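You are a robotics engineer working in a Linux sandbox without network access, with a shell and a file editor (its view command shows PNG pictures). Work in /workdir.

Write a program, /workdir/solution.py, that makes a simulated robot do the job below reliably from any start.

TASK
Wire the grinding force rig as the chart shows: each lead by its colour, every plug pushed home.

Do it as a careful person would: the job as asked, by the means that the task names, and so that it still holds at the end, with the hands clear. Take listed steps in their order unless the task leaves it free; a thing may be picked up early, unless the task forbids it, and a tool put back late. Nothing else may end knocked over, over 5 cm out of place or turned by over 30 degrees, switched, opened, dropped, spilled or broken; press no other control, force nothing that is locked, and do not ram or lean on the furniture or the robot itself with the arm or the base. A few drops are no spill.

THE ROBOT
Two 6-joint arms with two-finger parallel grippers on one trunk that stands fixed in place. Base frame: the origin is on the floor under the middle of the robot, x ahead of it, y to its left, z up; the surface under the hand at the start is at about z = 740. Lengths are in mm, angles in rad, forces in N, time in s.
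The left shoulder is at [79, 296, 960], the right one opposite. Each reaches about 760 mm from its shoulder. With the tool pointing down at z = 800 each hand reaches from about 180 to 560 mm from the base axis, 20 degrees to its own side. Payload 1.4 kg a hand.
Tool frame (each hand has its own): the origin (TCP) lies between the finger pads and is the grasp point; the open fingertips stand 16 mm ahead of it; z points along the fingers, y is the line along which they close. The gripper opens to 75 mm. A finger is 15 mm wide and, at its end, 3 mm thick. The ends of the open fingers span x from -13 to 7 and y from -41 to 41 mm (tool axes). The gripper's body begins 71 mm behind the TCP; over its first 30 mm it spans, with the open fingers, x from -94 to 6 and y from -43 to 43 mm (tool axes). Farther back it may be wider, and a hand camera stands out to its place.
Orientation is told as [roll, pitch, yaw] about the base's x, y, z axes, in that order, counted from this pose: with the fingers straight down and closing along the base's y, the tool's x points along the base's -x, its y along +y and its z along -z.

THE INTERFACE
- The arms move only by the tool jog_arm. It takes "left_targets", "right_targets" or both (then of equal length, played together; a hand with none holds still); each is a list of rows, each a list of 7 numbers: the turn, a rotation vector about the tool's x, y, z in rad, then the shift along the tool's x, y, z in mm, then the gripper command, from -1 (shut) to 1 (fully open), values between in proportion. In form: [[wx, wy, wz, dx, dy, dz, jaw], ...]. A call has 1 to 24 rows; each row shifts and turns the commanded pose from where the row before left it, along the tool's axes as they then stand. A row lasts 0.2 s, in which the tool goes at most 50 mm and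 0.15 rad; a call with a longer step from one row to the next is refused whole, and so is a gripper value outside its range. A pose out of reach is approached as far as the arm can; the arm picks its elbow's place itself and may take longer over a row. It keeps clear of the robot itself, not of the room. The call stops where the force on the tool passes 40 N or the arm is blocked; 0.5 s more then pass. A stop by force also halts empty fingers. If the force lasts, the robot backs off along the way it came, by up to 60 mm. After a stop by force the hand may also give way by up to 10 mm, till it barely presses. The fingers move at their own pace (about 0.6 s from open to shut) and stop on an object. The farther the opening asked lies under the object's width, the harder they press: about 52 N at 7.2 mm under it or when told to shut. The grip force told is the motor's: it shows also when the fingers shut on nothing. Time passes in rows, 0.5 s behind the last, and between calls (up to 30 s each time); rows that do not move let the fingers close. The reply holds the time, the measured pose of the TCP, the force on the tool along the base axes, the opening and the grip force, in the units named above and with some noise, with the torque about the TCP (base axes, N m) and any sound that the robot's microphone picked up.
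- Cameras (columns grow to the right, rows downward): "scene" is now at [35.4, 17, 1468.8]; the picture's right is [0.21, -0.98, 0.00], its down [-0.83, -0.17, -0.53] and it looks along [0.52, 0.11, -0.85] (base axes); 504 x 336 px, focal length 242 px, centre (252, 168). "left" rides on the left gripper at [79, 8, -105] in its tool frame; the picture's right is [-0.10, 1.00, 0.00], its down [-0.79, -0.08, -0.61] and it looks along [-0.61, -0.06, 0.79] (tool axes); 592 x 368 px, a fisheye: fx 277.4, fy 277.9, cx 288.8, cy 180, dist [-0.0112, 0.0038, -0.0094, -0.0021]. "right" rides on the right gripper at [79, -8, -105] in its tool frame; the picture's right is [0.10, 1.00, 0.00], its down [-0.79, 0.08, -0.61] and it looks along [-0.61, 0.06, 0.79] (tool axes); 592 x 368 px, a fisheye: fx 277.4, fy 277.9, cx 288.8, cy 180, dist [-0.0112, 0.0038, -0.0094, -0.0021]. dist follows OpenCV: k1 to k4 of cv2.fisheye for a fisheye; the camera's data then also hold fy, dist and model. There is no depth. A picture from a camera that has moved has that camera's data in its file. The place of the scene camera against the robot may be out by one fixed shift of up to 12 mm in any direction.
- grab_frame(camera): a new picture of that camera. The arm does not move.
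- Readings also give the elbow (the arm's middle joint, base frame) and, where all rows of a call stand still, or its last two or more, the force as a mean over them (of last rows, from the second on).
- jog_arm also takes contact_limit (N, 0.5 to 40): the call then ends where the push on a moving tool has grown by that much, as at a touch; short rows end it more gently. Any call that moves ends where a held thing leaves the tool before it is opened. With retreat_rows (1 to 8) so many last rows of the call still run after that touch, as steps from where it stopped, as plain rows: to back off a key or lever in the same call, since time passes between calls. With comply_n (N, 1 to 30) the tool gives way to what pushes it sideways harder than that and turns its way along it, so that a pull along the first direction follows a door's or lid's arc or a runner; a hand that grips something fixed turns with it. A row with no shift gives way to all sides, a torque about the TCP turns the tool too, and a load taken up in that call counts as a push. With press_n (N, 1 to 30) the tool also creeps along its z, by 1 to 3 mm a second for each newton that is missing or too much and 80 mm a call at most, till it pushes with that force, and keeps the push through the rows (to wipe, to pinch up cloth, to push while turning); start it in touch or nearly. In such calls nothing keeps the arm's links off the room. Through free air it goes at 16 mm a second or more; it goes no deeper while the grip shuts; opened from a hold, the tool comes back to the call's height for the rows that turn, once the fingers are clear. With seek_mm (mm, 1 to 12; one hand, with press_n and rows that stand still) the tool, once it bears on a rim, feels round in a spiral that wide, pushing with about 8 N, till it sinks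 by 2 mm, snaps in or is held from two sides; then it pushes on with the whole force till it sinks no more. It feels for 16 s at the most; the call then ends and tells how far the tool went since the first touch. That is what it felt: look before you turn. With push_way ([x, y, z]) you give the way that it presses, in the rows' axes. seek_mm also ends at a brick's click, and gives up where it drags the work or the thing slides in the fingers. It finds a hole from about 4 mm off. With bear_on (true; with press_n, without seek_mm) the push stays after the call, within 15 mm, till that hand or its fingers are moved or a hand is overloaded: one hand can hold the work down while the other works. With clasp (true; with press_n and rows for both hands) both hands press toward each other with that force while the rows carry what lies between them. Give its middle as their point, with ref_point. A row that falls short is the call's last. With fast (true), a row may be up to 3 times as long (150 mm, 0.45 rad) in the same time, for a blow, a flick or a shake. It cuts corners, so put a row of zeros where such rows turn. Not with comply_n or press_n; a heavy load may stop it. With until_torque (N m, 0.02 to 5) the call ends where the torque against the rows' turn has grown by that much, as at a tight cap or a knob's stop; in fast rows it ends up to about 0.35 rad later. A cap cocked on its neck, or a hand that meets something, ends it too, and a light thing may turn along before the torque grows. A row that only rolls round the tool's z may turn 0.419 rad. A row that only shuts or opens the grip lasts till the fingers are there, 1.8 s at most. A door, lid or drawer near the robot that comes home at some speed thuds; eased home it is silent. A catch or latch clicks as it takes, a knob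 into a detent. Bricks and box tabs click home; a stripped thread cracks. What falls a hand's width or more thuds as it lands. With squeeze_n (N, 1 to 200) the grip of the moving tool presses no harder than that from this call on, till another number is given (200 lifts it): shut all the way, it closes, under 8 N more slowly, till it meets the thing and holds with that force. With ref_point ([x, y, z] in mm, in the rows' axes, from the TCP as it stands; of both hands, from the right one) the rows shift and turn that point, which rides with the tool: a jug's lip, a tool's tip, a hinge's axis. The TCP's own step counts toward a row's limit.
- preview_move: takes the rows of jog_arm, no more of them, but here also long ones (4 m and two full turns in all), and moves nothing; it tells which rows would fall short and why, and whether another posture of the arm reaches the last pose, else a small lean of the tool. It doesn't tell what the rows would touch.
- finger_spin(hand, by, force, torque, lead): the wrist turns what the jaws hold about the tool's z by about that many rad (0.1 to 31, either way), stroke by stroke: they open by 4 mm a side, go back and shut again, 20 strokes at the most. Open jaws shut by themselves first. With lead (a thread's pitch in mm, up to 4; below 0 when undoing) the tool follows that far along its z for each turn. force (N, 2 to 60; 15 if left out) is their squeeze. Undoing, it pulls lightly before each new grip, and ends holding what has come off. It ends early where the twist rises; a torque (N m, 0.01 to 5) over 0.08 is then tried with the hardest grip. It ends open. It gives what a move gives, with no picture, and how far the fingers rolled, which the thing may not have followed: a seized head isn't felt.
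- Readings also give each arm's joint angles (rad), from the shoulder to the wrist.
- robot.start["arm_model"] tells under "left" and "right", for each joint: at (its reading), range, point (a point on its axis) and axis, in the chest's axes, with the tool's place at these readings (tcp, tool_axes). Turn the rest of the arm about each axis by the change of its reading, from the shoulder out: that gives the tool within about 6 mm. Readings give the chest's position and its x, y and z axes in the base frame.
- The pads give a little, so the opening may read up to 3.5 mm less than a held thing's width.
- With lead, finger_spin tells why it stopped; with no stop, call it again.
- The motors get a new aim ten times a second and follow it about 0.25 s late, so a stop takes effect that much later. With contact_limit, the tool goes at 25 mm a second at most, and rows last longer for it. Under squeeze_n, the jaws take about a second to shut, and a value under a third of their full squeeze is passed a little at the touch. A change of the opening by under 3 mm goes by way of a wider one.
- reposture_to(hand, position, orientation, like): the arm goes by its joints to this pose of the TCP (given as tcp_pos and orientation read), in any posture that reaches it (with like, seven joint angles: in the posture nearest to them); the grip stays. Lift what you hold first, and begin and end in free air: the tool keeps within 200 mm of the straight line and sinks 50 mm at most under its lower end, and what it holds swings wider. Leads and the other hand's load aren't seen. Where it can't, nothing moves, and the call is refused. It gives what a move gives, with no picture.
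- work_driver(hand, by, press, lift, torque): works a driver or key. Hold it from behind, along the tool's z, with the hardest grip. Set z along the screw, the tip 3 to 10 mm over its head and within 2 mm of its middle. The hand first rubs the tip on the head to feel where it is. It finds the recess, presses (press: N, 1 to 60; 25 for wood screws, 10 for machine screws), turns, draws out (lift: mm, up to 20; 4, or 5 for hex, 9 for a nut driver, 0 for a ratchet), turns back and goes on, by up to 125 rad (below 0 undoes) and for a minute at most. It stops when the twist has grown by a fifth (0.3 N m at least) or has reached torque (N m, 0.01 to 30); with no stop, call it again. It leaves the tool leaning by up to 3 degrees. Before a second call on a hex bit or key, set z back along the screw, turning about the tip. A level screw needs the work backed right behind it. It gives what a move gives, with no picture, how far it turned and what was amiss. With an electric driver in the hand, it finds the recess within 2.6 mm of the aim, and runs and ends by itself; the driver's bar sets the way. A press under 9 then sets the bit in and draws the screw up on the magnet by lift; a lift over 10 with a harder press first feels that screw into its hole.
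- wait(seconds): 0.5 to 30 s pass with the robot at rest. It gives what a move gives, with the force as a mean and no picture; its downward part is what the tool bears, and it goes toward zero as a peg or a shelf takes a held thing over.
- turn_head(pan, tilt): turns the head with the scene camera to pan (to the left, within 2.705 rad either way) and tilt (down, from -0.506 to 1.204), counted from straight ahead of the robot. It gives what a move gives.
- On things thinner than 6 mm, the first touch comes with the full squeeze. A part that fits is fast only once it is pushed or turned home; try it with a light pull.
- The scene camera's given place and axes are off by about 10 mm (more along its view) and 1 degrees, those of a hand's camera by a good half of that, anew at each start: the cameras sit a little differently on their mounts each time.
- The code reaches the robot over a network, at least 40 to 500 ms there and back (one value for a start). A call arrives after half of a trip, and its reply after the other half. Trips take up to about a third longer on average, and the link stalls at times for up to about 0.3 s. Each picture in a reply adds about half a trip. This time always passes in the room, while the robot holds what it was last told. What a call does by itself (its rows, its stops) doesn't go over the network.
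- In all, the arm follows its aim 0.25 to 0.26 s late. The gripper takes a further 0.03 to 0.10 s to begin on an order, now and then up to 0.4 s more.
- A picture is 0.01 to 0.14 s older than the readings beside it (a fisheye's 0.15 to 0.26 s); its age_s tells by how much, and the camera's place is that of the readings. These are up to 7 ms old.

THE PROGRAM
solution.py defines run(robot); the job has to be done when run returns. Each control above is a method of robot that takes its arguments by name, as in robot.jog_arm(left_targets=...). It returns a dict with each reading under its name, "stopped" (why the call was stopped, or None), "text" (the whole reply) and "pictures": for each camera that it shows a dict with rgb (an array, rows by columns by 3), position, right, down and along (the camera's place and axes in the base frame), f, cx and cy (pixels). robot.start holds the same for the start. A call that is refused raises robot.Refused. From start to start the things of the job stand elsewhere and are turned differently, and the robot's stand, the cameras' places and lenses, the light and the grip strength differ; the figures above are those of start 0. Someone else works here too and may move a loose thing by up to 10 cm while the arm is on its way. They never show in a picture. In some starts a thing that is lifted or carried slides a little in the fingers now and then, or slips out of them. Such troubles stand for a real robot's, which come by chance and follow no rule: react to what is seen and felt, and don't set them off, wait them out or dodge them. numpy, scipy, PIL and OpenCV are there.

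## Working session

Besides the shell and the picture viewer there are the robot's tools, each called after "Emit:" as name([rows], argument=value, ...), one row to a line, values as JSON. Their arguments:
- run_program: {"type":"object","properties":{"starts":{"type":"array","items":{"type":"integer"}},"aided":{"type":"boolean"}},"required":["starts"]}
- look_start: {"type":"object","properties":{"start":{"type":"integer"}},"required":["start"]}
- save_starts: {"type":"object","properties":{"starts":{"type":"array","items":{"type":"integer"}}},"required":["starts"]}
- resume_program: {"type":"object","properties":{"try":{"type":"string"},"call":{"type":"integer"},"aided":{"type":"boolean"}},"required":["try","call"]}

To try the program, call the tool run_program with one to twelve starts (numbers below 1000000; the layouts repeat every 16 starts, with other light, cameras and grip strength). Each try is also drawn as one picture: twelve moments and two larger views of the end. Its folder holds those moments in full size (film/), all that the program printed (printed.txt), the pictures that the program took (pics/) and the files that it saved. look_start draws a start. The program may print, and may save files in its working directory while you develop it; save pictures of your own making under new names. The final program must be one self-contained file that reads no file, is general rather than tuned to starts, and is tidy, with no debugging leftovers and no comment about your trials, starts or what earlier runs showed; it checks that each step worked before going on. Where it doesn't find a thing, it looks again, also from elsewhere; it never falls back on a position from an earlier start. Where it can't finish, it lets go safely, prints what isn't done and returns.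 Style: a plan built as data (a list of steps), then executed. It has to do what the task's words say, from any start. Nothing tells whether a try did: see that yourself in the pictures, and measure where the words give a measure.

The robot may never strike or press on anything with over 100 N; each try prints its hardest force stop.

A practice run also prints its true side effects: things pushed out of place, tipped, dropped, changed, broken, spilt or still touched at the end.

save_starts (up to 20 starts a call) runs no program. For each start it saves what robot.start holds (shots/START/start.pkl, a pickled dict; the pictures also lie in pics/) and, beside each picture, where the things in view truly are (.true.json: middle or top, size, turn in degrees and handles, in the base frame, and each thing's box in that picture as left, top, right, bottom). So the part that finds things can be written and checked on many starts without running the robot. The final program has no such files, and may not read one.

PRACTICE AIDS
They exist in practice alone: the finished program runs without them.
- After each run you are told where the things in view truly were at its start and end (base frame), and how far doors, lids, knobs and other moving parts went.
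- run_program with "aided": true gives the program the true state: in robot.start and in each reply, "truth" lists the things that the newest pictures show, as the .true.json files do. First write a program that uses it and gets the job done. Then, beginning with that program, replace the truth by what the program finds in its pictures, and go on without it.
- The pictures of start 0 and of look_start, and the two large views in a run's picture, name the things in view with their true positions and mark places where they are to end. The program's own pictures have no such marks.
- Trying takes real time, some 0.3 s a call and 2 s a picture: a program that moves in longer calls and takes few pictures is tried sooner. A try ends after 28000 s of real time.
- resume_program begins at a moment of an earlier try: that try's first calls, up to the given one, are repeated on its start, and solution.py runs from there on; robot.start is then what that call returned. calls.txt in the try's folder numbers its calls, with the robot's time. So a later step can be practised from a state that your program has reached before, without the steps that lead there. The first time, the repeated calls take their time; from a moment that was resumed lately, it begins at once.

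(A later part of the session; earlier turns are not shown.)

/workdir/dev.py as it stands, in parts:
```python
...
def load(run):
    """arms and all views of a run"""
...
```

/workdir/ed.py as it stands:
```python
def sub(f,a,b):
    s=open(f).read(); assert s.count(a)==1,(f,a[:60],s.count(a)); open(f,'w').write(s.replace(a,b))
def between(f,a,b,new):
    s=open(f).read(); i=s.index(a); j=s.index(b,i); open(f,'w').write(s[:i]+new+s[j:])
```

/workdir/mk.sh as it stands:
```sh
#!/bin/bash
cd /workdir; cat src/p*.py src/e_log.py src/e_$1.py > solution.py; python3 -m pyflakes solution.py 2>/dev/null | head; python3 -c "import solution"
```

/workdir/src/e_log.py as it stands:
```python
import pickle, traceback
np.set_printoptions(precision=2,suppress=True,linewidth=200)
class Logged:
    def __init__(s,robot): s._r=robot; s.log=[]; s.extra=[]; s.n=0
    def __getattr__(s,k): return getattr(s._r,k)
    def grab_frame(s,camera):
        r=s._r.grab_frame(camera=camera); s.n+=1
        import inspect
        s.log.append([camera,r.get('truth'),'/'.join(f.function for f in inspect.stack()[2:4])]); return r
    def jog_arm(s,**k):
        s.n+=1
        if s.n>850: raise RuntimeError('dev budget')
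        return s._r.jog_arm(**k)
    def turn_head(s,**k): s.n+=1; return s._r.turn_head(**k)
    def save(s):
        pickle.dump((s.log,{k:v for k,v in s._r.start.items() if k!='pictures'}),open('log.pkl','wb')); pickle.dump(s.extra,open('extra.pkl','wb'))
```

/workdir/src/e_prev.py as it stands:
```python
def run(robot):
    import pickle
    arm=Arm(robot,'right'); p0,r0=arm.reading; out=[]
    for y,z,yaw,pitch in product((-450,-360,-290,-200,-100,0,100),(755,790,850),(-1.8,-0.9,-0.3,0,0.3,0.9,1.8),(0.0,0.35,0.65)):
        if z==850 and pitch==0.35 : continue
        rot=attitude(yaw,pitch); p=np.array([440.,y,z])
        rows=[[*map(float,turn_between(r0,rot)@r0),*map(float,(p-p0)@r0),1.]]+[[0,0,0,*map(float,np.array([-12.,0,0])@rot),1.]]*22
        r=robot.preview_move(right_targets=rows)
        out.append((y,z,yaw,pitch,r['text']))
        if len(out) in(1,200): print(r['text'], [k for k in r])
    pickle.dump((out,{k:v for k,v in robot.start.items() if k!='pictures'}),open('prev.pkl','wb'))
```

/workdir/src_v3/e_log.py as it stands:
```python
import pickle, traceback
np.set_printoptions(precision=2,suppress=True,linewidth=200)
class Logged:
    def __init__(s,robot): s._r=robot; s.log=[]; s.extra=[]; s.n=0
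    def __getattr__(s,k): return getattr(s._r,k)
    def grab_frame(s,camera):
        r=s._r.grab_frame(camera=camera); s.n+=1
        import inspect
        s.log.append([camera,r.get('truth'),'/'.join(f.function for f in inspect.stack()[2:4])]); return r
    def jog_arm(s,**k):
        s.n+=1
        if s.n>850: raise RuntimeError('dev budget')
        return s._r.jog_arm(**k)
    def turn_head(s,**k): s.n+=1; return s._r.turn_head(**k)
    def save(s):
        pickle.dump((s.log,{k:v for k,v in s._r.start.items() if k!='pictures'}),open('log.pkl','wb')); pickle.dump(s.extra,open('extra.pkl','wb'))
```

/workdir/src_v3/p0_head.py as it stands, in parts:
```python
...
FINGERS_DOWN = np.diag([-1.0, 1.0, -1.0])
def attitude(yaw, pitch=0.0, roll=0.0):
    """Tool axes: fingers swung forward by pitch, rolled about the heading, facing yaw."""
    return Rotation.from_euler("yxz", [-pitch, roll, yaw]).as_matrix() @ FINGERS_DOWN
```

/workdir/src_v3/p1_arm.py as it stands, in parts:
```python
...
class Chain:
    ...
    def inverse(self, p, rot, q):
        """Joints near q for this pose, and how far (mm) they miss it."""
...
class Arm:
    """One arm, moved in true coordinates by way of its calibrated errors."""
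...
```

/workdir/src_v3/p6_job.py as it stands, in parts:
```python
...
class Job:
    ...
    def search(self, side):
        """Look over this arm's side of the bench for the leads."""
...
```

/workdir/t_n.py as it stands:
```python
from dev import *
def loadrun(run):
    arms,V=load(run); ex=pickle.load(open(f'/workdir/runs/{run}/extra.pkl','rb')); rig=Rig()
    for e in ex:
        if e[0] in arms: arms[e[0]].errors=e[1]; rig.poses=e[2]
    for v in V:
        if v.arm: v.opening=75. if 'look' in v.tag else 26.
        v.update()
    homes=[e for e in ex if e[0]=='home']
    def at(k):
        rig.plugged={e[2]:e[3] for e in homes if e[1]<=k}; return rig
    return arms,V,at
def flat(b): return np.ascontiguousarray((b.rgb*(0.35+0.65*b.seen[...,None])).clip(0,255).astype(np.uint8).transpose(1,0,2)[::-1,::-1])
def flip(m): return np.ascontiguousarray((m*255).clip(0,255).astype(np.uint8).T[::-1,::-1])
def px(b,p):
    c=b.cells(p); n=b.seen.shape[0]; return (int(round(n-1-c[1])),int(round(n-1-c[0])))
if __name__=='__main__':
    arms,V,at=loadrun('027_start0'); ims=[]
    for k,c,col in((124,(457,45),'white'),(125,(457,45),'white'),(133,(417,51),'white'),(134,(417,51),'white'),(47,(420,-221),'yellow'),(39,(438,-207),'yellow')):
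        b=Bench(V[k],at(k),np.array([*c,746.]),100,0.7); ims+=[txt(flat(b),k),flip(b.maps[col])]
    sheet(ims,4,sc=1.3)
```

Emit:
resume_program(try="028_start22", call=1)

```text
start 22: the program crashed; ended at 3 s after 0 calls; force stops 0; side effects: none; picture: runs/030_start22/film.png
truly, at the start (base frame, mm): red lead middle [431.0, 126.0, 742.0]; red plug middle [437.0, 331.0, 746.0], turned -2.0 degrees; red plug middle [425.0, -78.0, 746.0], turned -2.0 degrees; green lead middle [302.0, 29.0, 743.0]; green plug middle [360.0, 222.0, 749.0], turned 18.0 degrees; green plug middle [244.0, -163.0, 746.0], turned -17.0 degrees; blue lead middle [340.0, 201.0, 743.0]; blue plug middle [382.0, 395.0, 746.0], turned -7.0 degrees; blue plug middle [345.0, 14.0, 747.0], turned 17.0 degrees; white lead middle [416.0, -351.0, 742.0]; white plug middle [418.0, -207.0, 746.0], turned 0.0 degrees; white plug middle [414.0, -496.0, 746.0], turned -1.0 degrees; yellow lead middle [419.0, -356.0, 744.0]; yellow plug middle [367.0, -220.0, 746.0], turned 16.0 degrees; yellow plug middle [477.0, -490.0, 746.0], turned 21.0 degrees; logger middle [505.0, -238.0, 782.0], turned -91.0 degrees
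truly, at the end (base frame, mm): red lead middle [431.0, 126.0, 742.0]; red plug middle [437.0, 331.0, 746.0], turned -2.0 degrees; red plug middle [425.0, -78.0, 746.0], turned -2.0 degrees; green lead middle [302.0, 29.0, 743.0]; green plug middle [360.0, 222.0, 749.0], turned 18.0 degrees; green plug middle [244.0, -163.0, 746.0], turned -17.0 degrees; blue lead middle [340.0, 201.0, 743.0]; blue plug middle [382.0, 395.0, 746.0], turned -7.0 degrees; blue plug middle [345.0, 14.0, 747.0], turned 17.0 degrees; white lead middle [416.0, -351.0, 742.0]; white plug middle [418.0, -207.0, 746.0], turned 0.0 degrees; white plug middle [414.0, -496.0, 746.0], turned -1.0 degrees; yellow lead middle [419.0, -356.0, 744.0]; yellow plug middle [367.0, -220.0, 746.0], turned 16.0 degrees; yellow plug middle [477.0, -490.0, 746.0], turned 21.0 degrees; force plate middle [571.0, 248.0, 789.0], turned -71.0 degrees
Traceback (most recent call last):
  File "solution.py", line 1551, in run
    arm=Arm(robot,'right'); p0,r0=arm.reading; out=[]
  File "solution.py", line 167, in __init__
    picture = robot.start["pictures"][side]
              ~~~~~~~~~~~~~~~~~~~~~~~^^^^^^
KeyError: 'right'
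```

```bash
cd /workdir && python3 - <<'EOF'
from ed import *
sub('src/e_prev.py',"arm=Arm(robot,'right'); p0,r0=arm.reading; out=[]",
"""out=[]; robot.jog_arm(left_targets=[[0,0,0,0,0,0,1]]*2); st=robot.jog_arm(right_targets=[[0,0,0,0,0,0,-0.3]]*3)
    p0,r0=np.array(st['right_tcp_pos']),Rotation.from_euler("xyz", st["right_orientation"]).as_matrix() @ FINGERS_DOWN""")
sub('src/e_prev.py',"@r0),1.]]","@r0),-0.3]]")
sub('src/e_prev.py',"@rot),1.]]","@rot),-0.3]]")
EOF
./mk.sh prev
```

```text
(no output)
```

Emit:
resume_program(try="028_start22", call=30)

```text
start 22: the program ran to its end; ended at 81 s after 394 calls; force stops 0; side effects: none; picture: runs/031_start22/film.png
truly, at the start (base frame, mm): red lead middle [431.0, 126.0, 742.0]; red plug middle [437.0, 331.0, 746.0], turned -2.0 degrees; red plug middle [425.0, -78.0, 746.0], turned -2.0 degrees; green lead middle [302.0, 29.0, 743.0]; green plug middle [360.0, 222.0, 749.0], turned 18.0 degrees; green plug middle [244.0, -163.0, 746.0], turned -17.0 degrees; blue lead middle [340.0, 201.0, 743.0]; blue plug middle [382.0, 395.0, 746.0], turned -7.0 degrees; blue plug middle [345.0, 14.0, 747.0], turned 17.0 degrees; white lead middle [416.0, -351.0, 742.0]; white plug middle [418.0, -207.0, 746.0], turned 0.0 degrees; white plug middle [414.0, -496.0, 746.0], turned -1.0 degrees; yellow lead middle [419.0, -356.0, 744.0]; yellow plug middle [367.0, -220.0, 746.0], turned 16.0 degrees; yellow plug middle [477.0, -490.0, 746.0], turned 21.0 degrees; logger middle [505.0, -238.0, 782.0], turned -91.0 degrees
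truly, at the end (base frame, mm): red lead middle [431.0, 126.0, 742.0]; red plug middle [437.0, 331.0, 746.0], turned -2.0 degrees; red plug middle [425.0, -78.0, 746.0], turned -2.0 degrees; green lead middle [302.0, 29.0, 743.0]; green plug middle [360.0, 222.0, 749.0], turned 18.0 degrees; green plug middle [244.0, -163.0, 746.0], turned -17.0 degrees; blue lead middle [340.0, 201.0, 743.0]; blue plug middle [382.0, 395.0, 746.0], turned -7.0 degrees; blue plug middle [345.0, 14.0, 747.0], turned 17.0 degrees; white lead middle [416.0, -351.0, 742.0]; white plug middle [418.0, -207.0, 746.0], turned 0.0 degrees; white plug middle [414.0, -496.0, 746.0], turned -1.0 degrees; yellow lead middle [419.0, -356.0, 744.0]; yellow plug middle [367.0, -220.0, 746.0], turned 16.0 degrees; yellow plug middle [477.0, -490.0, 746.0], turned 21.0 degrees; heat probe middle [496.0, -395.0, 804.0], turned -86.0 degrees
every row is in reach ['stopped', 'text', 'every row is in reach', 'pictures']
right hand would fall short: row 19, 20, 21, 22, 23 (row 19: the arm would meet the robot's body; short by 10.0 mm and 0.0 rad; no clear posture reaches the last pose from here; it does with the tool turned by [-0.349, 0.367, -0.122] rad about the base axes) ['stopped', 'text', 'right hand would fall short', 'pictures']
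```

```bash
cd /workdir && cat > t_x.py <<'EOF'
from t_n import *
arms,V,at=loadrun('028_start22'); a=arms['right']; C=a.chain
out,_=pickle.load(open('runs/031_start22/prev.pkl','rb'))
import collections
why=collections.Counter(); D=[]
for y,z,yaw,pitch,t in out:
    m=re.search(r'fall short: row ([\d, ]+) \(row \d+: ([^;]*);',t)
    rows=[int(x) for x in m.group(1).replace(',',' ').split()] if m else []
    w=m.group(2) if m else None; why[w]+=1
    first=next((r for r in rows if r>1 and all(k in rows for k in range(r,24))),None)
    if first and first>2:
        x=440-12*(first-1.5); q,miss=C.inverse(np.array([x,y,z]),attitude(yaw,pitch),C.home)
        D.append((w,x,y,z,yaw,pitch,q,miss,rows[0]==first))
    elif rows: print('odd',y,z,yaw,pitch,t[:150])
print(why)
for d in D:
    if d[3]!=755: print(d[0][:30],*d[1:6],d[6],round(d[7],1),d[8])
pickle.dump(D,open('/tmp/D.pkl','wb'))
EOF
python3 t_x.py | cut -c1-200 | head -230
```

```text
odd -450 755 1.8 0.0 right hand would fall short: row 1, 2, 3, 4, 5, 6, 7, 8, 9, 10, 11, 12, 13, 14, 15, 16, 17, 18, 19, 20, 21, 22, 23 (row 1: joint 6 at its end (1 is at
odd -450 755 1.8 0.35 right hand would fall short: row 1, 2, 3, 4, 5, 6, 7, 8, 9, 10, 11, 12, 13, 14, 15, 16, 17, 18, 19, 20, 21, 22, 23 (row 1: joint 6 at its end (1 is at
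odd -450 755 1.8 0.65 right hand would fall short: row 1, 2, 3, 4, 5, 6, 7, 8, 9, 10, 11, 12, 13, 14, 15, 16, 17, 18, 19, 20, 21, 22, 23 (row 1: joint 6 at its end (1 is at
odd -450 790 1.8 0.0 right hand would fall short: row 2, 3, 4, 5, 6, 7, 8, 9, 10, 11, 12, 13, 14, 15, 16, 17, 18, 19, 20, 21, 22, 23 (row 2: joint 6 at its end (1 is at th
odd -450 790 1.8 0.35 right hand would fall short: row 1, 2, 3, 4, 5, 6, 7, 8, 9, 10, 11, 12, 13, 14, 15, 16, 17, 18, 19, 20, 21, 22, 23 (row 1: joint 6 at its end (1 is at
odd -450 790 1.8 0.65 right hand would fall short: row 1, 2, 3, 4, 5, 6, 7, 8, 9, 10, 11, 12, 13, 14, 15, 16, 17, 18, 19, 20, 21, 22, 23 (row 1: joint 6 at its end (1 is at
odd -450 850 1.8 0.0 right hand would fall short: row 2, 3, 4, 5, 6, 7, 8, 9, 10, 11, 12, 13, 14, 15, 16, 17, 18, 19, 20, 21, 22, 23 (row 2: joint 6 at its end (1 is at th
odd -450 850 1.8 0.65 right hand would fall short: row 1, 2, 3, 4, 5, 6, 7, 8, 9, 10, 11, 12, 13, 14, 15, 16, 17, 18, 19, 20, 21, 22, 23 (row 1: joint 6 at its end (1 is at
odd -360 755 1.8 0.65 right hand would fall short: row 1, 2, 3, 4, 5, 6, 7, 8, 9, 10, 11, 12, 13, 14, 15, 16, 17, 18, 19, 20, 21, 22, 23 (row 1: joint 6 at its end (1 is at
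odd -360 790 1.8 0.65 right hand would fall short: row 1, 2, 3, 4, 5, 6, 7, 8, 9, 10, 11, 12, 13, 14, 15, 16, 17, 18, 19, 20, 21, 22, 23 (row 1: joint 6 at its end (1 is at
odd -360 850 1.8 0.65 right hand would fall short: row 1, 2, 3, 4, 5, 6, 7, 8, 9, 10, 11, 12, 13, 14, 15, 16, 17, 18, 19, 20, 21, 22, 23 (row 1: joint 6 at its end (1 is at
odd -200 755 -1.8 0.35 right hand would fall short: row 1, 2, 3, 4, 5, 6, 7, 8, 9, 10, 11, 12, 13, 14, 15, 16, 17, 18, 19, 20, 21, 22, 23 (row 1: joint 6 at its end (1 is at
odd -200 755 -1.8 0.65 right hand would fall short: row 1, 2, 3, 4, 5, 6, 7, 8, 9, 10, 11, 12, 13, 14, 15, 16, 17, 18, 19, 20, 21, 22, 23 (row 1: joint 6 at its end (1 is at
odd -200 790 -1.8 0.35 right hand would fall short: row 1, 2, 3, 4, 5, 6, 7, 8, 9, 10, 11, 12, 13, 14, 15, 16, 17, 18, 19, 20, 21, 22, 23 (row 1: joint 6 at its end (1 is at
odd -200 790 -1.8 0.65 right hand would fall short: row 1, 2, 3, 4, 5, 6, 7, 8, 9, 10, 11, 12, 13, 14, 15, 16, 17, 18, 19, 20, 21, 22, 23 (row 1: joint 6 at its end (1 is at
odd -200 850 -1.8 0.65 right hand would fall short: row 1, 2, 3, 4, 5, 6, 7, 8, 9, 10, 11, 12, 13, 14, 15, 16, 17, 18, 19, 20, 21, 22, 23 (row 1: joint 6 at its end (1 is at
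odd -100 755 -1.8 0.0 right hand would fall short: row 1, 2, 3, 4, 5, 6, 7, 8, 9, 10, 11, 12, 13, 14, 15, 16, 17, 18, 19, 20, 21, 22, 23 (row 1: joint 6 at its end (1 is at
odd -100 755 -1.8 0.35 right hand would fall short: row 1, 2, 3, 4, 5, 6, 7, 8, 9, 10, 11, 12, 13, 14, 15, 16, 17, 18, 19, 20, 21, 22, 23 (row 1: joint 6 at its end (1 is at
odd -100 755 -1.8 0.65 right hand would fall short: row 1, 2, 3, 4, 5, 6, 7, 8, 9, 10, 11, 12, 13, 14, 15, 16, 17, 18, 19, 20, 21, 22, 23 (row 1: joint 6 at its end (1 is at
odd -100 790 -1.8 0.0 right hand would fall short: row 1, 2, 3, 4, 5, 6, 7, 8, 9, 10, 11, 12, 13, 14, 15, 16, 17, 18, 19, 20, 21, 22, 23 (row 1: joint 6 at its end (1 is at
odd -100 790 -1.8 0.35 right hand would fall short: row 1, 2, 3, 4, 5, 6, 7, 8, 9, 10, 11, 12, 13, 14, 15, 16, 17, 18, 19, 20, 21, 22, 23 (row 1: joint 6 at its end (1 is at
odd -100 790 -1.8 0.65 right hand would fall short: row 1, 2, 3, 4, 5, 6, 7, 8, 9, 10, 11, 12, 13, 14, 15, 16, 17, 18, 19, 20, 21, 22, 23 (row 1: joint 6 at its end (1 is at
odd -100 850 -1.8 0.0 right hand would fall short: row 1, 2, 3, 4, 5, 6, 7, 8, 9, 10, 11, 12, 13, 14, 15, 16, 17, 18, 19, 20, 21, 22, 23 (row 1: joint 6 at its end (1 is at
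odd -100 850 -1.8 0.65 right hand would fall short: row 1, 2, 3, 4, 5, 6, 7, 8, 9, 10, 11, 12, 13, 14, 15, 16, 17, 18, 19, 20, 21, 22, 23 (row 1: joint 6 at its end (1 is at
odd 0 755 -1.8 0.0 right hand would fall short: row 1, 2, 3, 4, 5, 6, 7, 8, 9, 10, 11, 12, 13, 14, 15, 16, 17, 18, 19, 20, 21, 22, 23 (row 1: joint 6 at its end (1 is at
odd 0 755 -1.8 0.35 right hand would fall short: row 1, 2, 3, 4, 5, 6, 7, 8, 9, 10, 11, 12, 13, 14, 15, 16, 17, 18, 19, 20, 21, 22, 23 (row 1: joint 6 at its end (1 is at
odd 0 755 -1.8 0.65 right hand would fall short: row 1, 2, 3, 4, 5, 6, 7, 8, 9, 10, 11, 12, 13, 14, 15, 16, 17, 18, 19, 20, 21, 22, 23 (row 1: joint 6 at its end (1 is at
odd 0 790 -1.8 0.0 right hand would fall short: row 1, 2, 3, 4, 5, 6, 7, 8, 9, 10, 11, 12, 13, 14, 15, 16, 17, 18, 19, 20, 21, 22, 23 (row 1: joint 6 at its end (1 is at
odd 0 790 -1.8 0.35 right hand would fall short: row 1, 2, 3, 4, 5, 6, 7, 8, 9, 10, 11, 12, 13, 14, 15, 16, 17, 18, 19, 20, 21, 22, 23 (row 1: joint 6 at its end (1 is at
odd 0 790 -1.8 0.65 right hand would fall short: row 1, 2, 3, 4, 5, 6, 7, 8, 9, 10, 11, 12, 13, 14, 15, 16, 17, 18, 19, 20, 21, 22, 23 (row 1: joint 6 at its end (1 is at
odd 0 850 -1.8 0.0 right hand would fall short: row 1, 2, 3, 4, 5, 6, 7, 8, 9, 10, 11, 12, 13, 14, 15, 16, 17, 18, 19, 20, 21, 22, 23 (row 1: joint 6 at its end (1 is at
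odd 0 850 -1.8 0.65 right hand would fall short: row 1, 2, 3, 4, 5, 6, 7, 8, 9, 10, 11, 12, 13, 14, 15, 16, 17, 18, 19, 20, 21, 22, 23 (row 1: joint 4, 6 at its end (1 is
odd 0 850 0.3 0.0 right hand would fall short: row 1 (row 1: joint 4 at its end (1 is at the shoulder); short by 7.0 mm and 0.017 rad; another posture of the arm reache
odd 100 755 -1.8 0.0 right hand would fall short: row 1, 2, 3, 4, 5, 6, 7, 8, 9, 10, 11, 12, 13, 14, 15, 16, 17, 18, 19, 20, 21, 22, 23 (row 1: joint 6 at its end (1 is at
odd 100 755 -1.8 0.35 right hand would fall short: row 1, 2, 3, 4, 5, 6, 7, 8, 9, 10, 11, 12, 13, 14, 15, 16, 17, 18, 19, 20, 21, 22, 23 (row 1: joint 6 at its end (1 is at
odd 100 755 -1.8 0.65 right hand would fall short: row 1, 2, 3, 4, 5, 6, 7, 8, 9, 10, 11, 12, 13, 14, 15, 16, 17, 18, 19, 20, 21, 22, 23 (row 1: joint 4, 6 at its end (1 is
odd 100 755 0 0.0 right hand would fall short: row 1, 2, 3, 4, 5, 6 (row 1: the arm can't take that pose from this posture; short by 58.0 mm and 0.105 rad; another post
odd 100 790 -1.8 0.0 right hand would fall short: row 1, 2, 3, 4, 5, 6, 7, 8, 9, 10, 11, 12, 13, 14, 15, 16, 17, 18, 19, 20, 21, 22, 23 (row 1: joint 6 at its end (1 is at
odd 100 790 -1.8 0.35 right hand would fall short: row 1, 2, 3, 4, 5, 6, 7, 8, 9, 10, 11, 12, 13, 14, 15, 16, 17, 18, 19, 20, 21, 22, 23 (row 1: joint 6 at its end (1 is at
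odd 100 790 -1.8 0.65 right hand would fall short: row 1, 2, 3, 4, 5, 6, 7, 8, 9, 10, 11, 12, 13, 14, 15, 16, 17, 18, 19, 20, 21, 22, 23 (row 1: joint 4 at its end (1 is at
odd 100 790 -0.9 0.65 right hand would fall short: row 1, 2, 3, 4, 5, 6, 7, 8, 9, 10, 11, 12, 13, 14, 15, 16, 17, 18, 19, 20, 21, 22, 23 (row 1: joint 4 at its end (1 is at
odd 100 790 0 0.0 right hand would fall short: row 1, 2, 3, 4, 5, 6, 7 (row 1: the arm can't take that pose from this posture; short by 61.0 mm and 0.105 rad; another p
odd 100 850 -1.8 0.0 right hand would fall short: row 1, 2, 3, 4, 5, 6, 7, 8, 9, 10, 11, 12, 13, 14, 15, 16, 17, 18, 19, 20, 21, 22, 23 (row 1: joint 6 at its end (1 is at
odd 100 850 -1.8 0.65 right hand would fall short: row 1, 2, 3, 4, 5, 6, 7, 8, 9, 10, 11, 12, 13, 14, 15, 16, 17, 18, 19, 20, 21, 22, 23 (row 1: joint 4 at its end (1 is at
odd 100 850 -0.9 0.65 right hand would fall short: row 1, 2, 3, 4, 5, 6, 7, 8, 9, 10, 11, 12, 13, 14, 15, 16, 17, 18, 19, 20, 21, 22, 23 (row 1: joint 4 at its end (1 is at
odd 100 850 -0.3 0.0 right hand would fall short: row 1, 2, 3, 4, 5, 6, 7 (row 1: joint 4 at its end (1 is at the shoulder); short by 65.0 mm and 0.157 rad; another postur
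odd 100 850 0 0.0 right hand would fall short: row 1, 2, 3, 4, 5, 6, 7, 8 (row 1: joint 4 at its end (1 is at the shoulder); short by 73.0 mm and 0.14 rad; another post
odd 100 850 0.3 0.0 right hand would fall short: row 1, 2, 3, 4, 5, 6, 7, 8, 9 (row 1: joint 4 at its end (1 is at the shoulder); short by 78.0 mm and 0.105 rad; another 
Counter({"the arm would meet the robot's body": 270, 'joint 6 at its end (1 is at the shoulder)': 56, None: 36, "the arm can't take that pose from this posture": 16, 'joint 4 at its end (1 is at the s
the arm would meet the robot's 194.0 -450 790 -1.8 0.35 [-0.77 -0.03  2.69  0.29  1.87  1.  ] 0.0 True
the arm would meet the robot's 194.0 -450 790 -1.8 0.65 [-0.52 -0.06  2.8   0.18  2.19  1.21] 0.0 True
the arm would meet the robot's 194.0 -450 790 -0.9 0.35 [-0.84 -0.09  2.76  0.12  1.59  0.06] 0.0 True
the arm would meet the robot's 278.0 -450 790 -0.9 0.65 [-0.51  0.03  2.8  -0.3   1.8   0.32] 0.0 True
the arm would meet the robot's 278.0 -450 790 -0.3 0.35 [-0.62  0.15  2.51  0.15  1.46 -0.3 ] 0.0 True
the arm would meet the robot's 314.0 -450 790 -0.3 0.65 [-0.6   0.13  2.69 -0.3   1.39 -0.24] 0.0 True
the arm would meet the robot's 194.0 -450 790 0 0.35 [-0.9  -0.04  2.71  0.25  1.3  -0.87] 0.0 True
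the arm would meet the robot's 218.0 -450 790 0 0.65 [-1.02 -0.07  2.83 -0.    1.03 -0.91] 0.0 True
the arm would meet the robot's 182.0 -450 790 0.3 0.0 [-0.7   0.11  2.56  0.47  1.57 -1.  ] 0.0 True
the arm would meet the robot's 194.0 -450 790 0.3 0.35 [-0.91 -0.    2.66  0.36  1.24 -1.19] 0.0 True
the arm would meet the robot's 218.0 -450 790 0.3 0.65 [-1.06  0.04  2.69  0.25  0.94 -1.31] 0.0 True
the arm would meet the robot's 194.0 -450 790 0.9 0.0 [-0.62  0.06  2.62  0.46  1.57 -1.52] 0.0 True
the arm would meet the robot's 194.0 -450 790 0.9 0.35 [-0.92  0.09  2.56  0.58  1.23 -1.83] 0.0 True
joint 6 at its end (1 is at th 206.0 -450 790 0.9 0.65 [-1.09  0.26  2.43  0.75  0.98 -2.06] 4.2 True
the arm would meet the robot's 182.0 -450 850 -1.8 0.65 [-0.56 -0.37  2.7   0.57  2.18  1.16] 0.0 True
the arm would meet the robot's 206.0 -450 850 -0.9 0.65 [-0.75 -0.59  2.86  0.23  1.66  0.12] 0.0 True
the arm would meet the robot's 182.0 -450 850 0 0.65 [-1.21 -0.38  2.71  0.55  0.97 -1.13] 0.0 True
joint 6 at its end (1 is at th 206.0 -450 850 0.9 0.65 [-1.09  0.08  2.33  1.03  0.98 -2.06] 4.2 True
the arm would meet the robot's 218.0 -360 790 -1.8 0.0 [-0.61 -0.01  2.69  0.46  1.57  1.19] 0.0 True
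the arm would meet the robot's 206.0 -360 790 -1.8 0.35 [-0.29 -0.14  2.78  0.48  1.92  1.51] 0.0 True
the arm would meet the robot's 194.0 -360 790 -1.8 0.65 [ 0.03 -0.03  2.77  0.59  2.2   1.89] 0.0 True
the arm would meet the robot's 194.0 -360 790 -0.9 0.0 [-0.53  0.02  2.67  0.46  1.57  0.37] 0.0 True
the arm would meet the robot's 206.0 -360 790 -0.9 0.35 [-0.34 -0.28  2.89  0.23  1.75  0.54] 0.0 True
the arm would meet the robot's 278.0 -360 790 -0.9 0.65 [-0.05 -0.07  2.85 -0.1   2.04  0.74] 0.0 True
the arm would meet the robot's 182.0 -360 790 -0.3 0.0 [-0.42 -0.01  2.69  0.46  1.57 -0.12] 0.0 True
the arm would meet the robot's 266.0 -360 790 -0.3 0.35 [-0.28 -0.03  2.72  0.11  1.58  0.02] 0.0 True
the arm would meet the robot's 314.0 -360 790 -0.3 0.65 [-0.21  0.    2.84 -0.34  1.63  0.07] 0.0 True
the arm would meet the robot's 278.0 -360 790 0 0.35 [-0.29  0.01  2.67  0.12  1.47 -0.27] 0.0 True
the arm would meet the robot's 314.0 -360 790 0 0.65 [-0.31  0.01  2.82 -0.32  1.39 -0.25] 0.0 True
the arm would meet the robot's 182.0 -360 790 0.3 0.0 [-0.28 -0.04  2.73  0.46  1.57 -0.58] 0.0 True
the arm would meet the robot's 278.0 -360 790 0.3 0.35 [-0.31  0.03  2.64  0.18  1.37 -0.58] 0.0 True
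the arm would meet the robot's 314.0 -360 790 0.3 0.65 [-0.39  0.04  2.76 -0.19  1.17 -0.58] 0.0 True
the arm would meet the robot's 194.0 -360 790 0.9 0.0 [-0.16 -0.07  2.75  0.46  1.57 -1.06] 0.0 True
the arm would meet the robot's 206.0 -360 790 0.9 0.35 [-0.49 -0.16  2.79  0.44  1.23 -1.38] 0.0 True
the arm would meet the robot's 218.0 -360 790 0.9 0.65 [-0.76 -0.02  2.75  0.48  0.92 -1.68] 0.0 True
the arm would meet the robot's 218.0 -360 790 1.8 0.0 [-0.12 -0.13  2.81  0.47  1.57 -1.92] 0.0 True
joint 6 at its end (1 is at th 362.0 -360 790 1.8 0.35 [-0.24  0.45  2.07  0.79  1.26 -2.06] 1.6 True
the arm would meet the robot's 182.0 -360 850 -1.8 0.0 [-0.74 -0.35  2.65  0.85  1.57  1.06] 0.0 True
the arm would meet the robot's 182.0 -360 850 -1.8 0.65 [ 0.03 -0.33  2.68  0.99  2.2   1.89] 0.0 True
the arm would meet the robot's 194.0 -360 850 -0.9 0.0 [-0.53 -0.19  2.54  0.79  1.57  0.37] 0.0 True
the arm would meet the robot's 206.0 -360 850 -0.9 0.65 [-0.08 -0.81  2.89  0.58  2.03  0.7 ] 0.0 True
the arm would meet the robot's 218.0 -360 850 -0.3 0.0 [-0.35 -0.08  2.45  0.78  1.57 -0.05] 0.0 True
the arm would meet the robot's 242.0 -360 850 -0.3 0.65 [-0.33 -0.72  2.9   0.31  1.55 -0.02] 0.0 True
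the arm would meet the robot's 242.0 -360 850 0 0.65 [-0.48 -0.67  2.87  0.34  1.29 -0.39] 0.0 True
the arm would meet the robot's 182.0 -360 850 0.3 0.65 [-0.93 -0.76  2.85  0.79  0.96 -1.15] 0.0 True
the arm would meet the robot's 182.0 -360 850 0.9 0.0 [-0.17 -0.36  2.65  0.85  1.57 -1.07] 0.0 True
the arm would meet the robot's 182.0 -360 850 0.9 0.65 [-0.94 -0.33  2.67  1.    0.95 -1.9 ] 0.0 True
the arm would meet the robot's 182.0 -360 850 1.8 0.0 [-0.15 -0.56  2.75  0.95  1.57 -1.95] 0.0 True
the arm would meet the robot's 218.0 -290 790 -1.8 0.0 [-0.22 -0.12  2.8   0.47  1.57  1.58] 0.0 True
the arm would meet the robot's 206.0 -290 790 -1.8 0.35 [ 0.17 -0.1   2.75  0.63  1.89  1.99] 0.0 True
joint 6 at its end (1 is at th 422.0 -290 790 -1.8 0.65 [0.19 0.72 1.66 1.05 2.16 2.06] 5.3 True
the arm would meet the robot's 194.0 -290 790 -0.9 0.0 [-0.15 -0.07  2.75  0.46  1.57  0.75] 0.0 True
the arm would meet the robot's 206.0 -290 790 -0.9 0.35 [ 0.16 -0.28  2.88  0.36  1.87  1.04] 0.0 True
the arm would meet the robot's 278.0 -290 790 -0.9 0.65 [0.33 0.   2.75 0.15 2.18 1.16] 0.0 True
the arm would meet the robot's 194.0 -290 790 -0.3 0.0 [-0.02 -0.02  2.71  0.46  1.57  0.28] 0.0 True
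the arm would meet the robot's 266.0 -290 790 -0.3 0.35 [ 0.08 -0.06  2.74  0.14  1.7   0.36] 0.0 True
the arm would meet the robot's 314.0 -290 790 -0.3 0.65 [ 0.15 -0.01  2.83 -0.28  1.84  0.37] 0.0 True
the arm would meet the robot's 206.0 -290 790 0 0.0 [0.05 0.03 2.65 0.46 1.57 0.05] 0.0 True
the arm would meet the robot's 278.0 -290 790 0 0.35 [ 0.05 -0.02  2.7   0.11  1.59  0.05] 0.0 True
the arm would meet the robot's 314.0 -290 790 0 0.65 [ 0.05 -0.02  2.86 -0.35  1.6   0.04] 0.0 True
the arm would meet the robot's 194.0 -290 790 0.3 0.0 [ 0.13 -0.02  2.7   0.46  1.57 -0.17] 0.0 True
the arm would meet the robot's 278.0 -290 790 0.3 0.35 [ 0.03 -0.02  2.7   0.12  1.48 -0.26] 0.0 True
the arm would meet the robot's 314.0 -290 790 0.3 0.65 [-0.05 -0.01  2.84 -0.31  1.36 -0.28] 0.0 True
the arm would meet the robot's 194.0 -290 790 0.9 0.0 [ 0.27 -0.06  2.74  0.46  1.57 -0.63] 0.0 True
the arm would meet the robot's 206.0 -290 790 0.9 0.35 [-0.02 -0.3   2.9   0.33  1.3  -0.89] 0.0 True
the arm would meet the robot's 254.0 -290 790 0.9 0.65 [-0.26 -0.13  2.87  0.11  0.98 -1.07] 0.0 True
the arm would meet the robot's 218.0 -290 790 1.8 0.0 [ 0.34 -0.1   2.78  0.46  1.57 -1.46] 0.0 True
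the arm would meet the robot's 206.0 -290 790 1.8 0.35 [-0.04 -0.12  2.77  0.59  1.23 -1.85] 0.0 True
joint 6 at its end (1 is at th 338.0 -290 790 1.8 0.65 [-0.18  0.47  2.12  0.85  0.98 -2.06] 2.5 True
the arm would meet the robot's 182.0 -290 850 -1.8 0.0 [-0.28 -0.54  2.74  0.94  1.57  1.52] 0.0 True
joint 6 at its end (1 is at th 422.0 -290 850 -1.8 0.65 [0.19 0.62 1.58 1.24 2.16 2.06] 5.3 True
the arm would meet the robot's 182.0 -290 850 -0.9 0.0 [-0.16 -0.36  2.65  0.85  1.57  0.74] 0.0 True
the arm would meet the robot's 182.0 -290 850 -0.9 0.65 [ 0.65 -0.63  2.81  0.94  2.22  1.54] 0.0 True
the arm would meet the robot's 218.0 -290 850 -0.3 0.0 [-0.02 -0.13  2.49  0.78  1.57  0.28] 0.0 True
the arm would meet the robot's 242.0 -290 850 -0.3 0.65 [ 0.24 -0.72  2.88  0.4   1.89  0.45] 0.0 True
the arm would meet the robot's 218.0 -290 850 0 0.0 [ 0.05 -0.13  2.48  0.78  1.57  0.05] 0.0 True
the arm would meet the robot's 254.0 -290 850 0 0.65 [ 0.08 -0.7   2.89  0.3   1.62  0.06] 0.0 True
the arm would meet the robot's 206.0 -290 850 0.3 0.0 [ 0.12 -0.18  2.53  0.79  1.57 -0.18] 0.0 True
the arm would meet the robot's 242.0 -290 850 0.3 0.65 [-0.08 -0.76  2.9   0.38  1.35 -0.31] 0.0 True
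the arm would meet the robot's 182.0 -290 850 0.9 0.0 [ 0.29 -0.33  2.64  0.84  1.57 -0.61] 0.0 True
the arm would meet the robot's 182.0 -290 850 0.9 0.65 [-0.47 -0.76  2.85  0.91  0.94 -1.32] 0.0 True
the arm would meet the robot's 182.0 -290 850 1.8 0.0 [ 0.44 -0.5   2.73  0.92  1.57 -1.36] 0.0 True
joint 6 at its end (1 is at th 338.0 -290 850 1.8 0.65 [-0.18  0.32  2.03  1.08  0.98 -2.06] 2.5 True
joint 6 at its end (1 is at th 266.0 -200 790 -1.8 0.0 [0.28 0.08 2.6  0.46 1.57 2.06] 5.0 True
the arm would meet the robot's 194.0 -200 790 -0.9 0.0 [ 0.39 -0.03  2.71  0.46  1.57  1.29] 0.0 True
the arm would meet the robot's 206.0 -200 790 -0.9 0.35 [ 0.69 -0.04  2.69  0.49  1.92  1.59] 0.0 True
the arm would meet the robot's 278.0 -200 790 -0.9 0.65 [0.71 0.21 2.48 0.47 2.22 1.62] 0.0 True
the arm would meet the robot's 182.0 -200 790 -0.3 0.0 [0.49 0.01 2.67 0.46 1.57 0.79] 0.0 True
the arm would meet the robot's 206.0 -200 790 -0.3 0.35 [ 0.67 -0.14  2.79  0.29  1.86  0.94] 0.0 True
the arm would meet the robot's 314.0 -200 790 -0.3 0.65 [ 0.56  0.11  2.67 -0.09  2.05  0.74] 0.0 True
the arm would meet the robot's 230.0 -200 790 0 0.35 [ 0.57 -0.09  2.76  0.18  1.76  0.55] 0.0 True
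the arm would meet the robot's 314.0 -200 790 0 0.65 [ 0.49  0.06  2.75 -0.27  1.86  0.4 ] 0.0 True
the arm would meet the robot's 182.0 -200 790 0.3 0.0 [0.6  0.06 2.62 0.46 1.57 0.3 ] 0.0 True
the arm would meet the robot's 254.0 -200 790 0.3 0.35 [ 0.49 -0.02  2.7   0.12  1.64  0.18] 0.0 True
the arm would meet the robot's 302.0 -200 790 0.3 0.65 [ 0.42  0.01  2.83 -0.34  1.64  0.1 ] 0.0 True
the arm would meet the robot's 194.0 -200 790 0.9 0.0 [ 0.69  0.1   2.58  0.46  1.57 -0.21] 0.0 True
the arm would meet the robot's 206.0 -200 790 0.9 0.35 [ 0.57 -0.19  2.84  0.16  1.46 -0.31] 0.0 True
the arm would meet the robot's 254.0 -200 790 0.9 0.65 [ 0.31 -0.15  2.94 -0.21  1.23 -0.49] 0.0 True
the arm would meet the robot's 218.0 -200 790 1.8 0.0 [ 0.77  0.09  2.59  0.46  1.57 -1.03] 0.0 True
the arm would meet the robot's 206.0 -200 790 1.8 0.35 [ 0.51 -0.09  2.74  0.39  1.24 -1.27] 0.0 True
the arm would meet the robot's 194.0 -200 790 1.8 0.65 [ 0.24 -0.08  2.81  0.41  0.92 -1.56] 0.0 True
joint 6 at its end (1 is at th 266.0 -200 850 -1.8 0.0 [ 0.28 -0.12  2.48  0.78  1.57  2.06] 5.0 True
the arm would meet the robot's 182.0 -200 850 -0.9 0.0 [ 0.41 -0.3   2.61  0.83  1.57  1.31] 0.0 True
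joint 6 at its end (1 is at th 182.0 -200 850 -0.9 0.65 [ 1.08 -0.14  2.54  1.03  2.16  2.06] 1.6 True
the arm would meet the robot's 182.0 -200 850 -0.3 0.65 [ 1.11 -0.48  2.75  0.75  2.21  1.37] 0.0 True
the arm would meet the robot's 242.0 -200 850 0 0.65 [ 0.71 -0.5   2.8   0.32  1.98  0.6 ] 0.0 True
the arm would meet the robot's 182.0 -200 850 0.3 0.0 [ 0.6  -0.14  2.5   0.78  1.57  0.3 ] 0.0 True
the arm would meet the robot's 242.0 -200 850 0.3 0.65 [ 0.59 -0.59  2.85  0.25  1.75  0.24] 0.0 True
the arm would meet the robot's 182.0 -200 850 0.9 0.0 [ 0.73 -0.13  2.49  0.78  1.57 -0.17] 0.0 True
the arm would meet the robot's 194.0 -200 850 0.9 0.65 [ 0.48 -0.87  2.92  0.48  1.32 -0.34] 0.0 True
the arm would meet the robot's 182.0 -200 850 1.8 0.0 [ 0.91 -0.21  2.56  0.8   1.57 -0.89] 0.0 True
the arm would meet the robot's 182.0 -200 850 1.8 0.65 [ 0.26 -0.39  2.7   0.81  0.92 -1.54] 0.0 True
the arm would meet the robot's 194.0 -100 790 -0.9 0.0 [0.8  0.17 2.49 0.48 1.57 1.7 ] 0.0 True
the arm would meet the robot's 206.0 -100 790 -0.9 0.35 [1.   0.25 2.36 0.65 1.9  1.92] 0.0 True
the arm would meet the robot's 278.0 -100 790 -0.9 0.65 [0.96 0.47 2.1  0.78 2.19 1.92] 0.0 True
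the arm would meet the robot's 182.0 -100 790 -0.3 0.0 [0.85 0.23 2.42 0.5  1.57 1.15] 0.0 True
the arm would meet the robot's 206.0 -100 790 -0.3 0.35 [1.   0.17 2.47 0.41 1.91 1.28] 0.0 True
the arm would meet the robot's 314.0 -100 790 -0.3 0.65 [0.85 0.32 2.34 0.18 2.16 1.06] 0.0 True
the arm would meet the robot's 194.0 -100 790 0 0.35 [1.04 0.12 2.54 0.31 1.87 1.01] 0.0 True
the arm would meet the robot's 314.0 -100 790 0 0.65 [ 0.82  0.26  2.47 -0.07  2.03  0.7 ] 0.0 True
the arm would meet the robot's 182.0 -100 790 0.3 0.0 [0.91 0.29 2.33 0.52 1.57 0.61] 0.0 True
the arm would meet the robot's 194.0 -100 790 0.3 0.35 [1.02 0.09 2.58 0.21 1.8  0.69] 0.0 True
the arm would meet the robot's 314.0 -100 790 0.3 0.65 [ 0.76  0.22  2.56 -0.23  1.84  0.37] 0.0 True
the arm would meet the robot's 194.0 -100 790 0.9 0.0 [0.97 0.34 2.26 0.54 1.57 0.07] 0.0 True
the arm would meet the robot's 206.0 -100 790 0.9 0.35 [0.94 0.09 2.59 0.12 1.59 0.04] 0.0 True
the arm would meet the robot's 254.0 -100 790 0.9 0.65 [ 0.77  0.07  2.77 -0.34  1.49 -0.1 ] 0.0 True
the arm would meet the robot's 218.0 -100 790 1.8 0.0 [ 1.02  0.33  2.27  0.54  1.57 -0.78] 0.0 True
the arm would meet the robot's 206.0 -100 790 1.8 0.35 [ 0.89  0.13  2.53  0.27  1.3  -0.88] 0.0 True
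the arm would meet the robot's 194.0 -100 790 1.8 0.65 [ 0.74  0.04  2.73  0.02  1.01 -0.96] 0.0 True
the arm would meet the robot's 182.0 -100 850 -0.9 0.0 [ 0.84 -0.04  2.41  0.77  1.57  1.74] 0.0 True
joint 6 at its end (1 is at th 230.0 -100 850 -0.9 0.65 [1.1  0.27 2.1  1.07 2.15 2.06] 5.8 True
the arm would meet the robot's 182.0 -100 850 -0.3 0.65 [1.31 0.   2.4  0.76 2.22 1.62] 0.0 True
the arm would meet the robot's 182.0 -100 850 0.3 0.65 [ 1.25 -0.27  2.66  0.34  2.09  0.84] 0.0 True
the arm would meet the robot's 182.0 -100 850 0.9 0.0 [1.   0.16 2.19 0.79 1.57 0.1 ] 0.0 True
the arm would meet the robot's 182.0 -100 850 0.9 0.65 [ 1.07 -0.43  2.79  0.14  1.67  0.14] 0.0 True
the arm would meet the robot's 182.0 -100 850 1.8 0.0 [ 1.14  0.12  2.24  0.78  1.57 -0.66] 0.0 True
the arm would meet the robot's 182.0 -100 850 1.8 0.65 [ 0.78 -0.25  2.64  0.37  1.03 -0.91] 0.0 True
the arm would meet the robot's 194.0 0 790 -0.9 0.0 [1.02 0.41 2.15 0.58 1.57 1.92] 0.0 True
joint 6 at its end (1 is at th 206.0 0 790 -0.9 0.35 [1.16 0.53 1.94 0.85 1.88 2.06] 5.3 True
joint 6 at its end (1 is at th 278.0 0 790 -0.9 0.65 [1.1  0.76 1.61 1.09 2.15 2.06] 7.6 True
the arm would meet the robot's 182.0 0 790 -0.3 0.0 [1.05 0.47 2.05 0.62 1.57 1.35] 0.0 True
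the arm would meet the robot's 206.0 0 790 -0.3 0.35 [1.16 0.45 2.06 0.59 1.92 1.46] 0.0 True
the arm would meet the robot's 314.0 0 790 -0.3 0.65 [1.03 0.58 1.92 0.47 2.2  1.27] 0.0 True
the arm would meet the robot's 194.0 0 790 0 0.35 [1.19 0.41 2.13 0.47 1.9  1.17] 0.0 True
the arm would meet the robot's 314.0 0 790 0 0.65 [1.01 0.49 2.08 0.18 2.11 0.9 ] 0.0 True
the arm would meet the robot's 182.0 0 790 0.3 0.0 [1.09 0.54 1.94 0.66 1.57 0.79] 0.0 True
the arm would meet the robot's 194.0 0 790 0.3 0.35 [1.19 0.38 2.18 0.35 1.84 0.86] 0.0 True
the arm would meet the robot's 302.0 0 790 0.3 0.65 [ 1.    0.42  2.23 -0.04  1.97  0.59] 0.0 True
the arm would meet the robot's 194.0 0 790 0.9 0.0 [1.12 0.59 1.85 0.7  1.57 0.22] 0.0 True
the arm would meet the robot's 206.0 0 790 0.9 0.35 [1.13 0.36 2.22 0.22 1.65 0.21] 0.0 True
the arm would meet the robot's 254.0 0 790 0.9 0.65 [ 1.02  0.3   2.45 -0.26  1.64  0.09] 0.0 True
the arm would meet the robot's 218.0 0 790 1.8 0.0 [ 1.16  0.6   1.84  0.71  1.57 -0.64] 0.0 True
the arm would meet the robot's 206.0 0 790 1.8 0.35 [ 1.09  0.38  2.18  0.31  1.34 -0.68] 0.0 True
the arm would meet the robot's 194.0 0 790 1.8 0.65 [ 1.01  0.27  2.46 -0.07  1.13 -0.68] 0.0 True
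the arm would meet the robot's 182.0 0 850 -0.9 0.0 [1.06 0.25 2.08 0.81 1.57 1.96] 0.0 True
joint 6 at its end (1 is at th 278.0 0 850 -0.9 0.65 [1.1  0.65 1.52 1.27 2.15 2.06] 7.6 True
the arm would meet the robot's 182.0 0 850 -0.3 0.65 [1.39 0.36 1.97 0.9  2.22 1.72] 0.0 True
the arm would meet the robot's 182.0 0 850 0.3 0.65 [1.36 0.13 2.29 0.37 2.13 0.96] 0.0 True
joint 4 at its end (1 is at th 182.0 0 850 0.9 0.0 [1.15 0.46 1.78 0.9  1.57 0.25] 0.0 False
the arm would meet the robot's 182.0 0 850 0.9 0.65 [ 1.25 -0.    2.47  0.05  1.78  0.29] 0.0 True
the arm would meet the robot's 182.0 0 850 1.8 0.0 [ 1.25  0.44  1.81  0.89  1.57 -0.55] 0.0 True
the arm would meet the robot's 182.0 0 850 1.8 0.65 [ 1.04  0.05  2.39  0.19  1.14 -0.64] 0.0 True
the arm can't take that pose f 194.0 100 790 -0.9 0.0 [1.16 0.68 1.69 0.77 1.57 2.05] 0.0 False
the arm can't take that pose f 254.0 100 790 -0.9 0.35 [1.15 0.91 1.26 1.14 1.88 2.06] 3.5 False
the arm can't take that pose f 182.0 100 790 -0.3 0.0 [1.17 0.75 1.57 0.82 1.57 1.47] 0.0 False
the arm can't take that pose f 194.0 100 790 -0.3 0.35 [1.28 0.75 1.55 0.85 1.92 1.59] 0.0 False
the arm would meet the robot's 314.0 100 790 -0.3 0.65 [1.14 0.88 1.35 0.81 2.21 1.41] 0.0 True
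the arm would meet the robot's 194.0 100 790 0 0.35 [1.28 0.7  1.63 0.7  1.91 1.27] 0.0 True
the arm would meet the robot's 314.0 100 790 0 0.65 [1.13 0.77 1.59 0.47 2.15 1.04] 0.0 True
the arm can't take that pose f 182.0 100 790 0.3 0.0 [1.19 0.84 1.41 0.89 1.57 0.89] 0.0 False
the arm would meet the robot's 194.0 100 790 0.3 0.35 [1.28 0.67 1.7  0.57 1.86 0.95] 0.0 True
the arm would meet the robot's 314.0 100 790 0.3 0.65 [1.1  0.69 1.75 0.21 2.02 0.69] 0.0 True
the arm can't take that pose f 194.0 100 790 0.9 0.0 [1.21 0.91 1.27 0.96 1.57 0.31] 0.0 False
the arm would meet the robot's 206.0 100 790 0.9 0.35 [1.23 0.64 1.76 0.41 1.68 0.31] 0.0 True
the arm would meet the robot's 254.0 100 790 0.9 0.65 [ 1.16  0.55  2.04 -0.08  1.72  0.21] 0.0 True
the arm can't take that pose f 218.0 100 790 1.8 0.0 [ 1.25  0.92  1.25  0.97  1.57 -0.55] 0.0 False
the arm would meet the robot's 206.0 100 790 1.8 0.35 [ 1.2   0.65  1.74  0.46  1.38 -0.57] 0.0 True
the arm would meet the robot's 194.0 100 790 1.8 0.65 [ 1.15  0.51  2.08  0.01  1.2  -0.54] 0.0 True
joint 4 at its end (1 is at th 182.0 100 850 -0.9 0.0 [1.18 0.56 1.63 0.95 1.57 2.06] 4.8 False
joint 4 at its end (1 is at th 182.0 100 850 0.9 0.0 [1.24 0.82 1.2  1.13 1.57 0.34] 0.0 False
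the arm would meet the robot's 182.0 100 850 0.9 0.65 [1.34 0.33 2.07 0.14 1.83 0.36] 0.0 True
```

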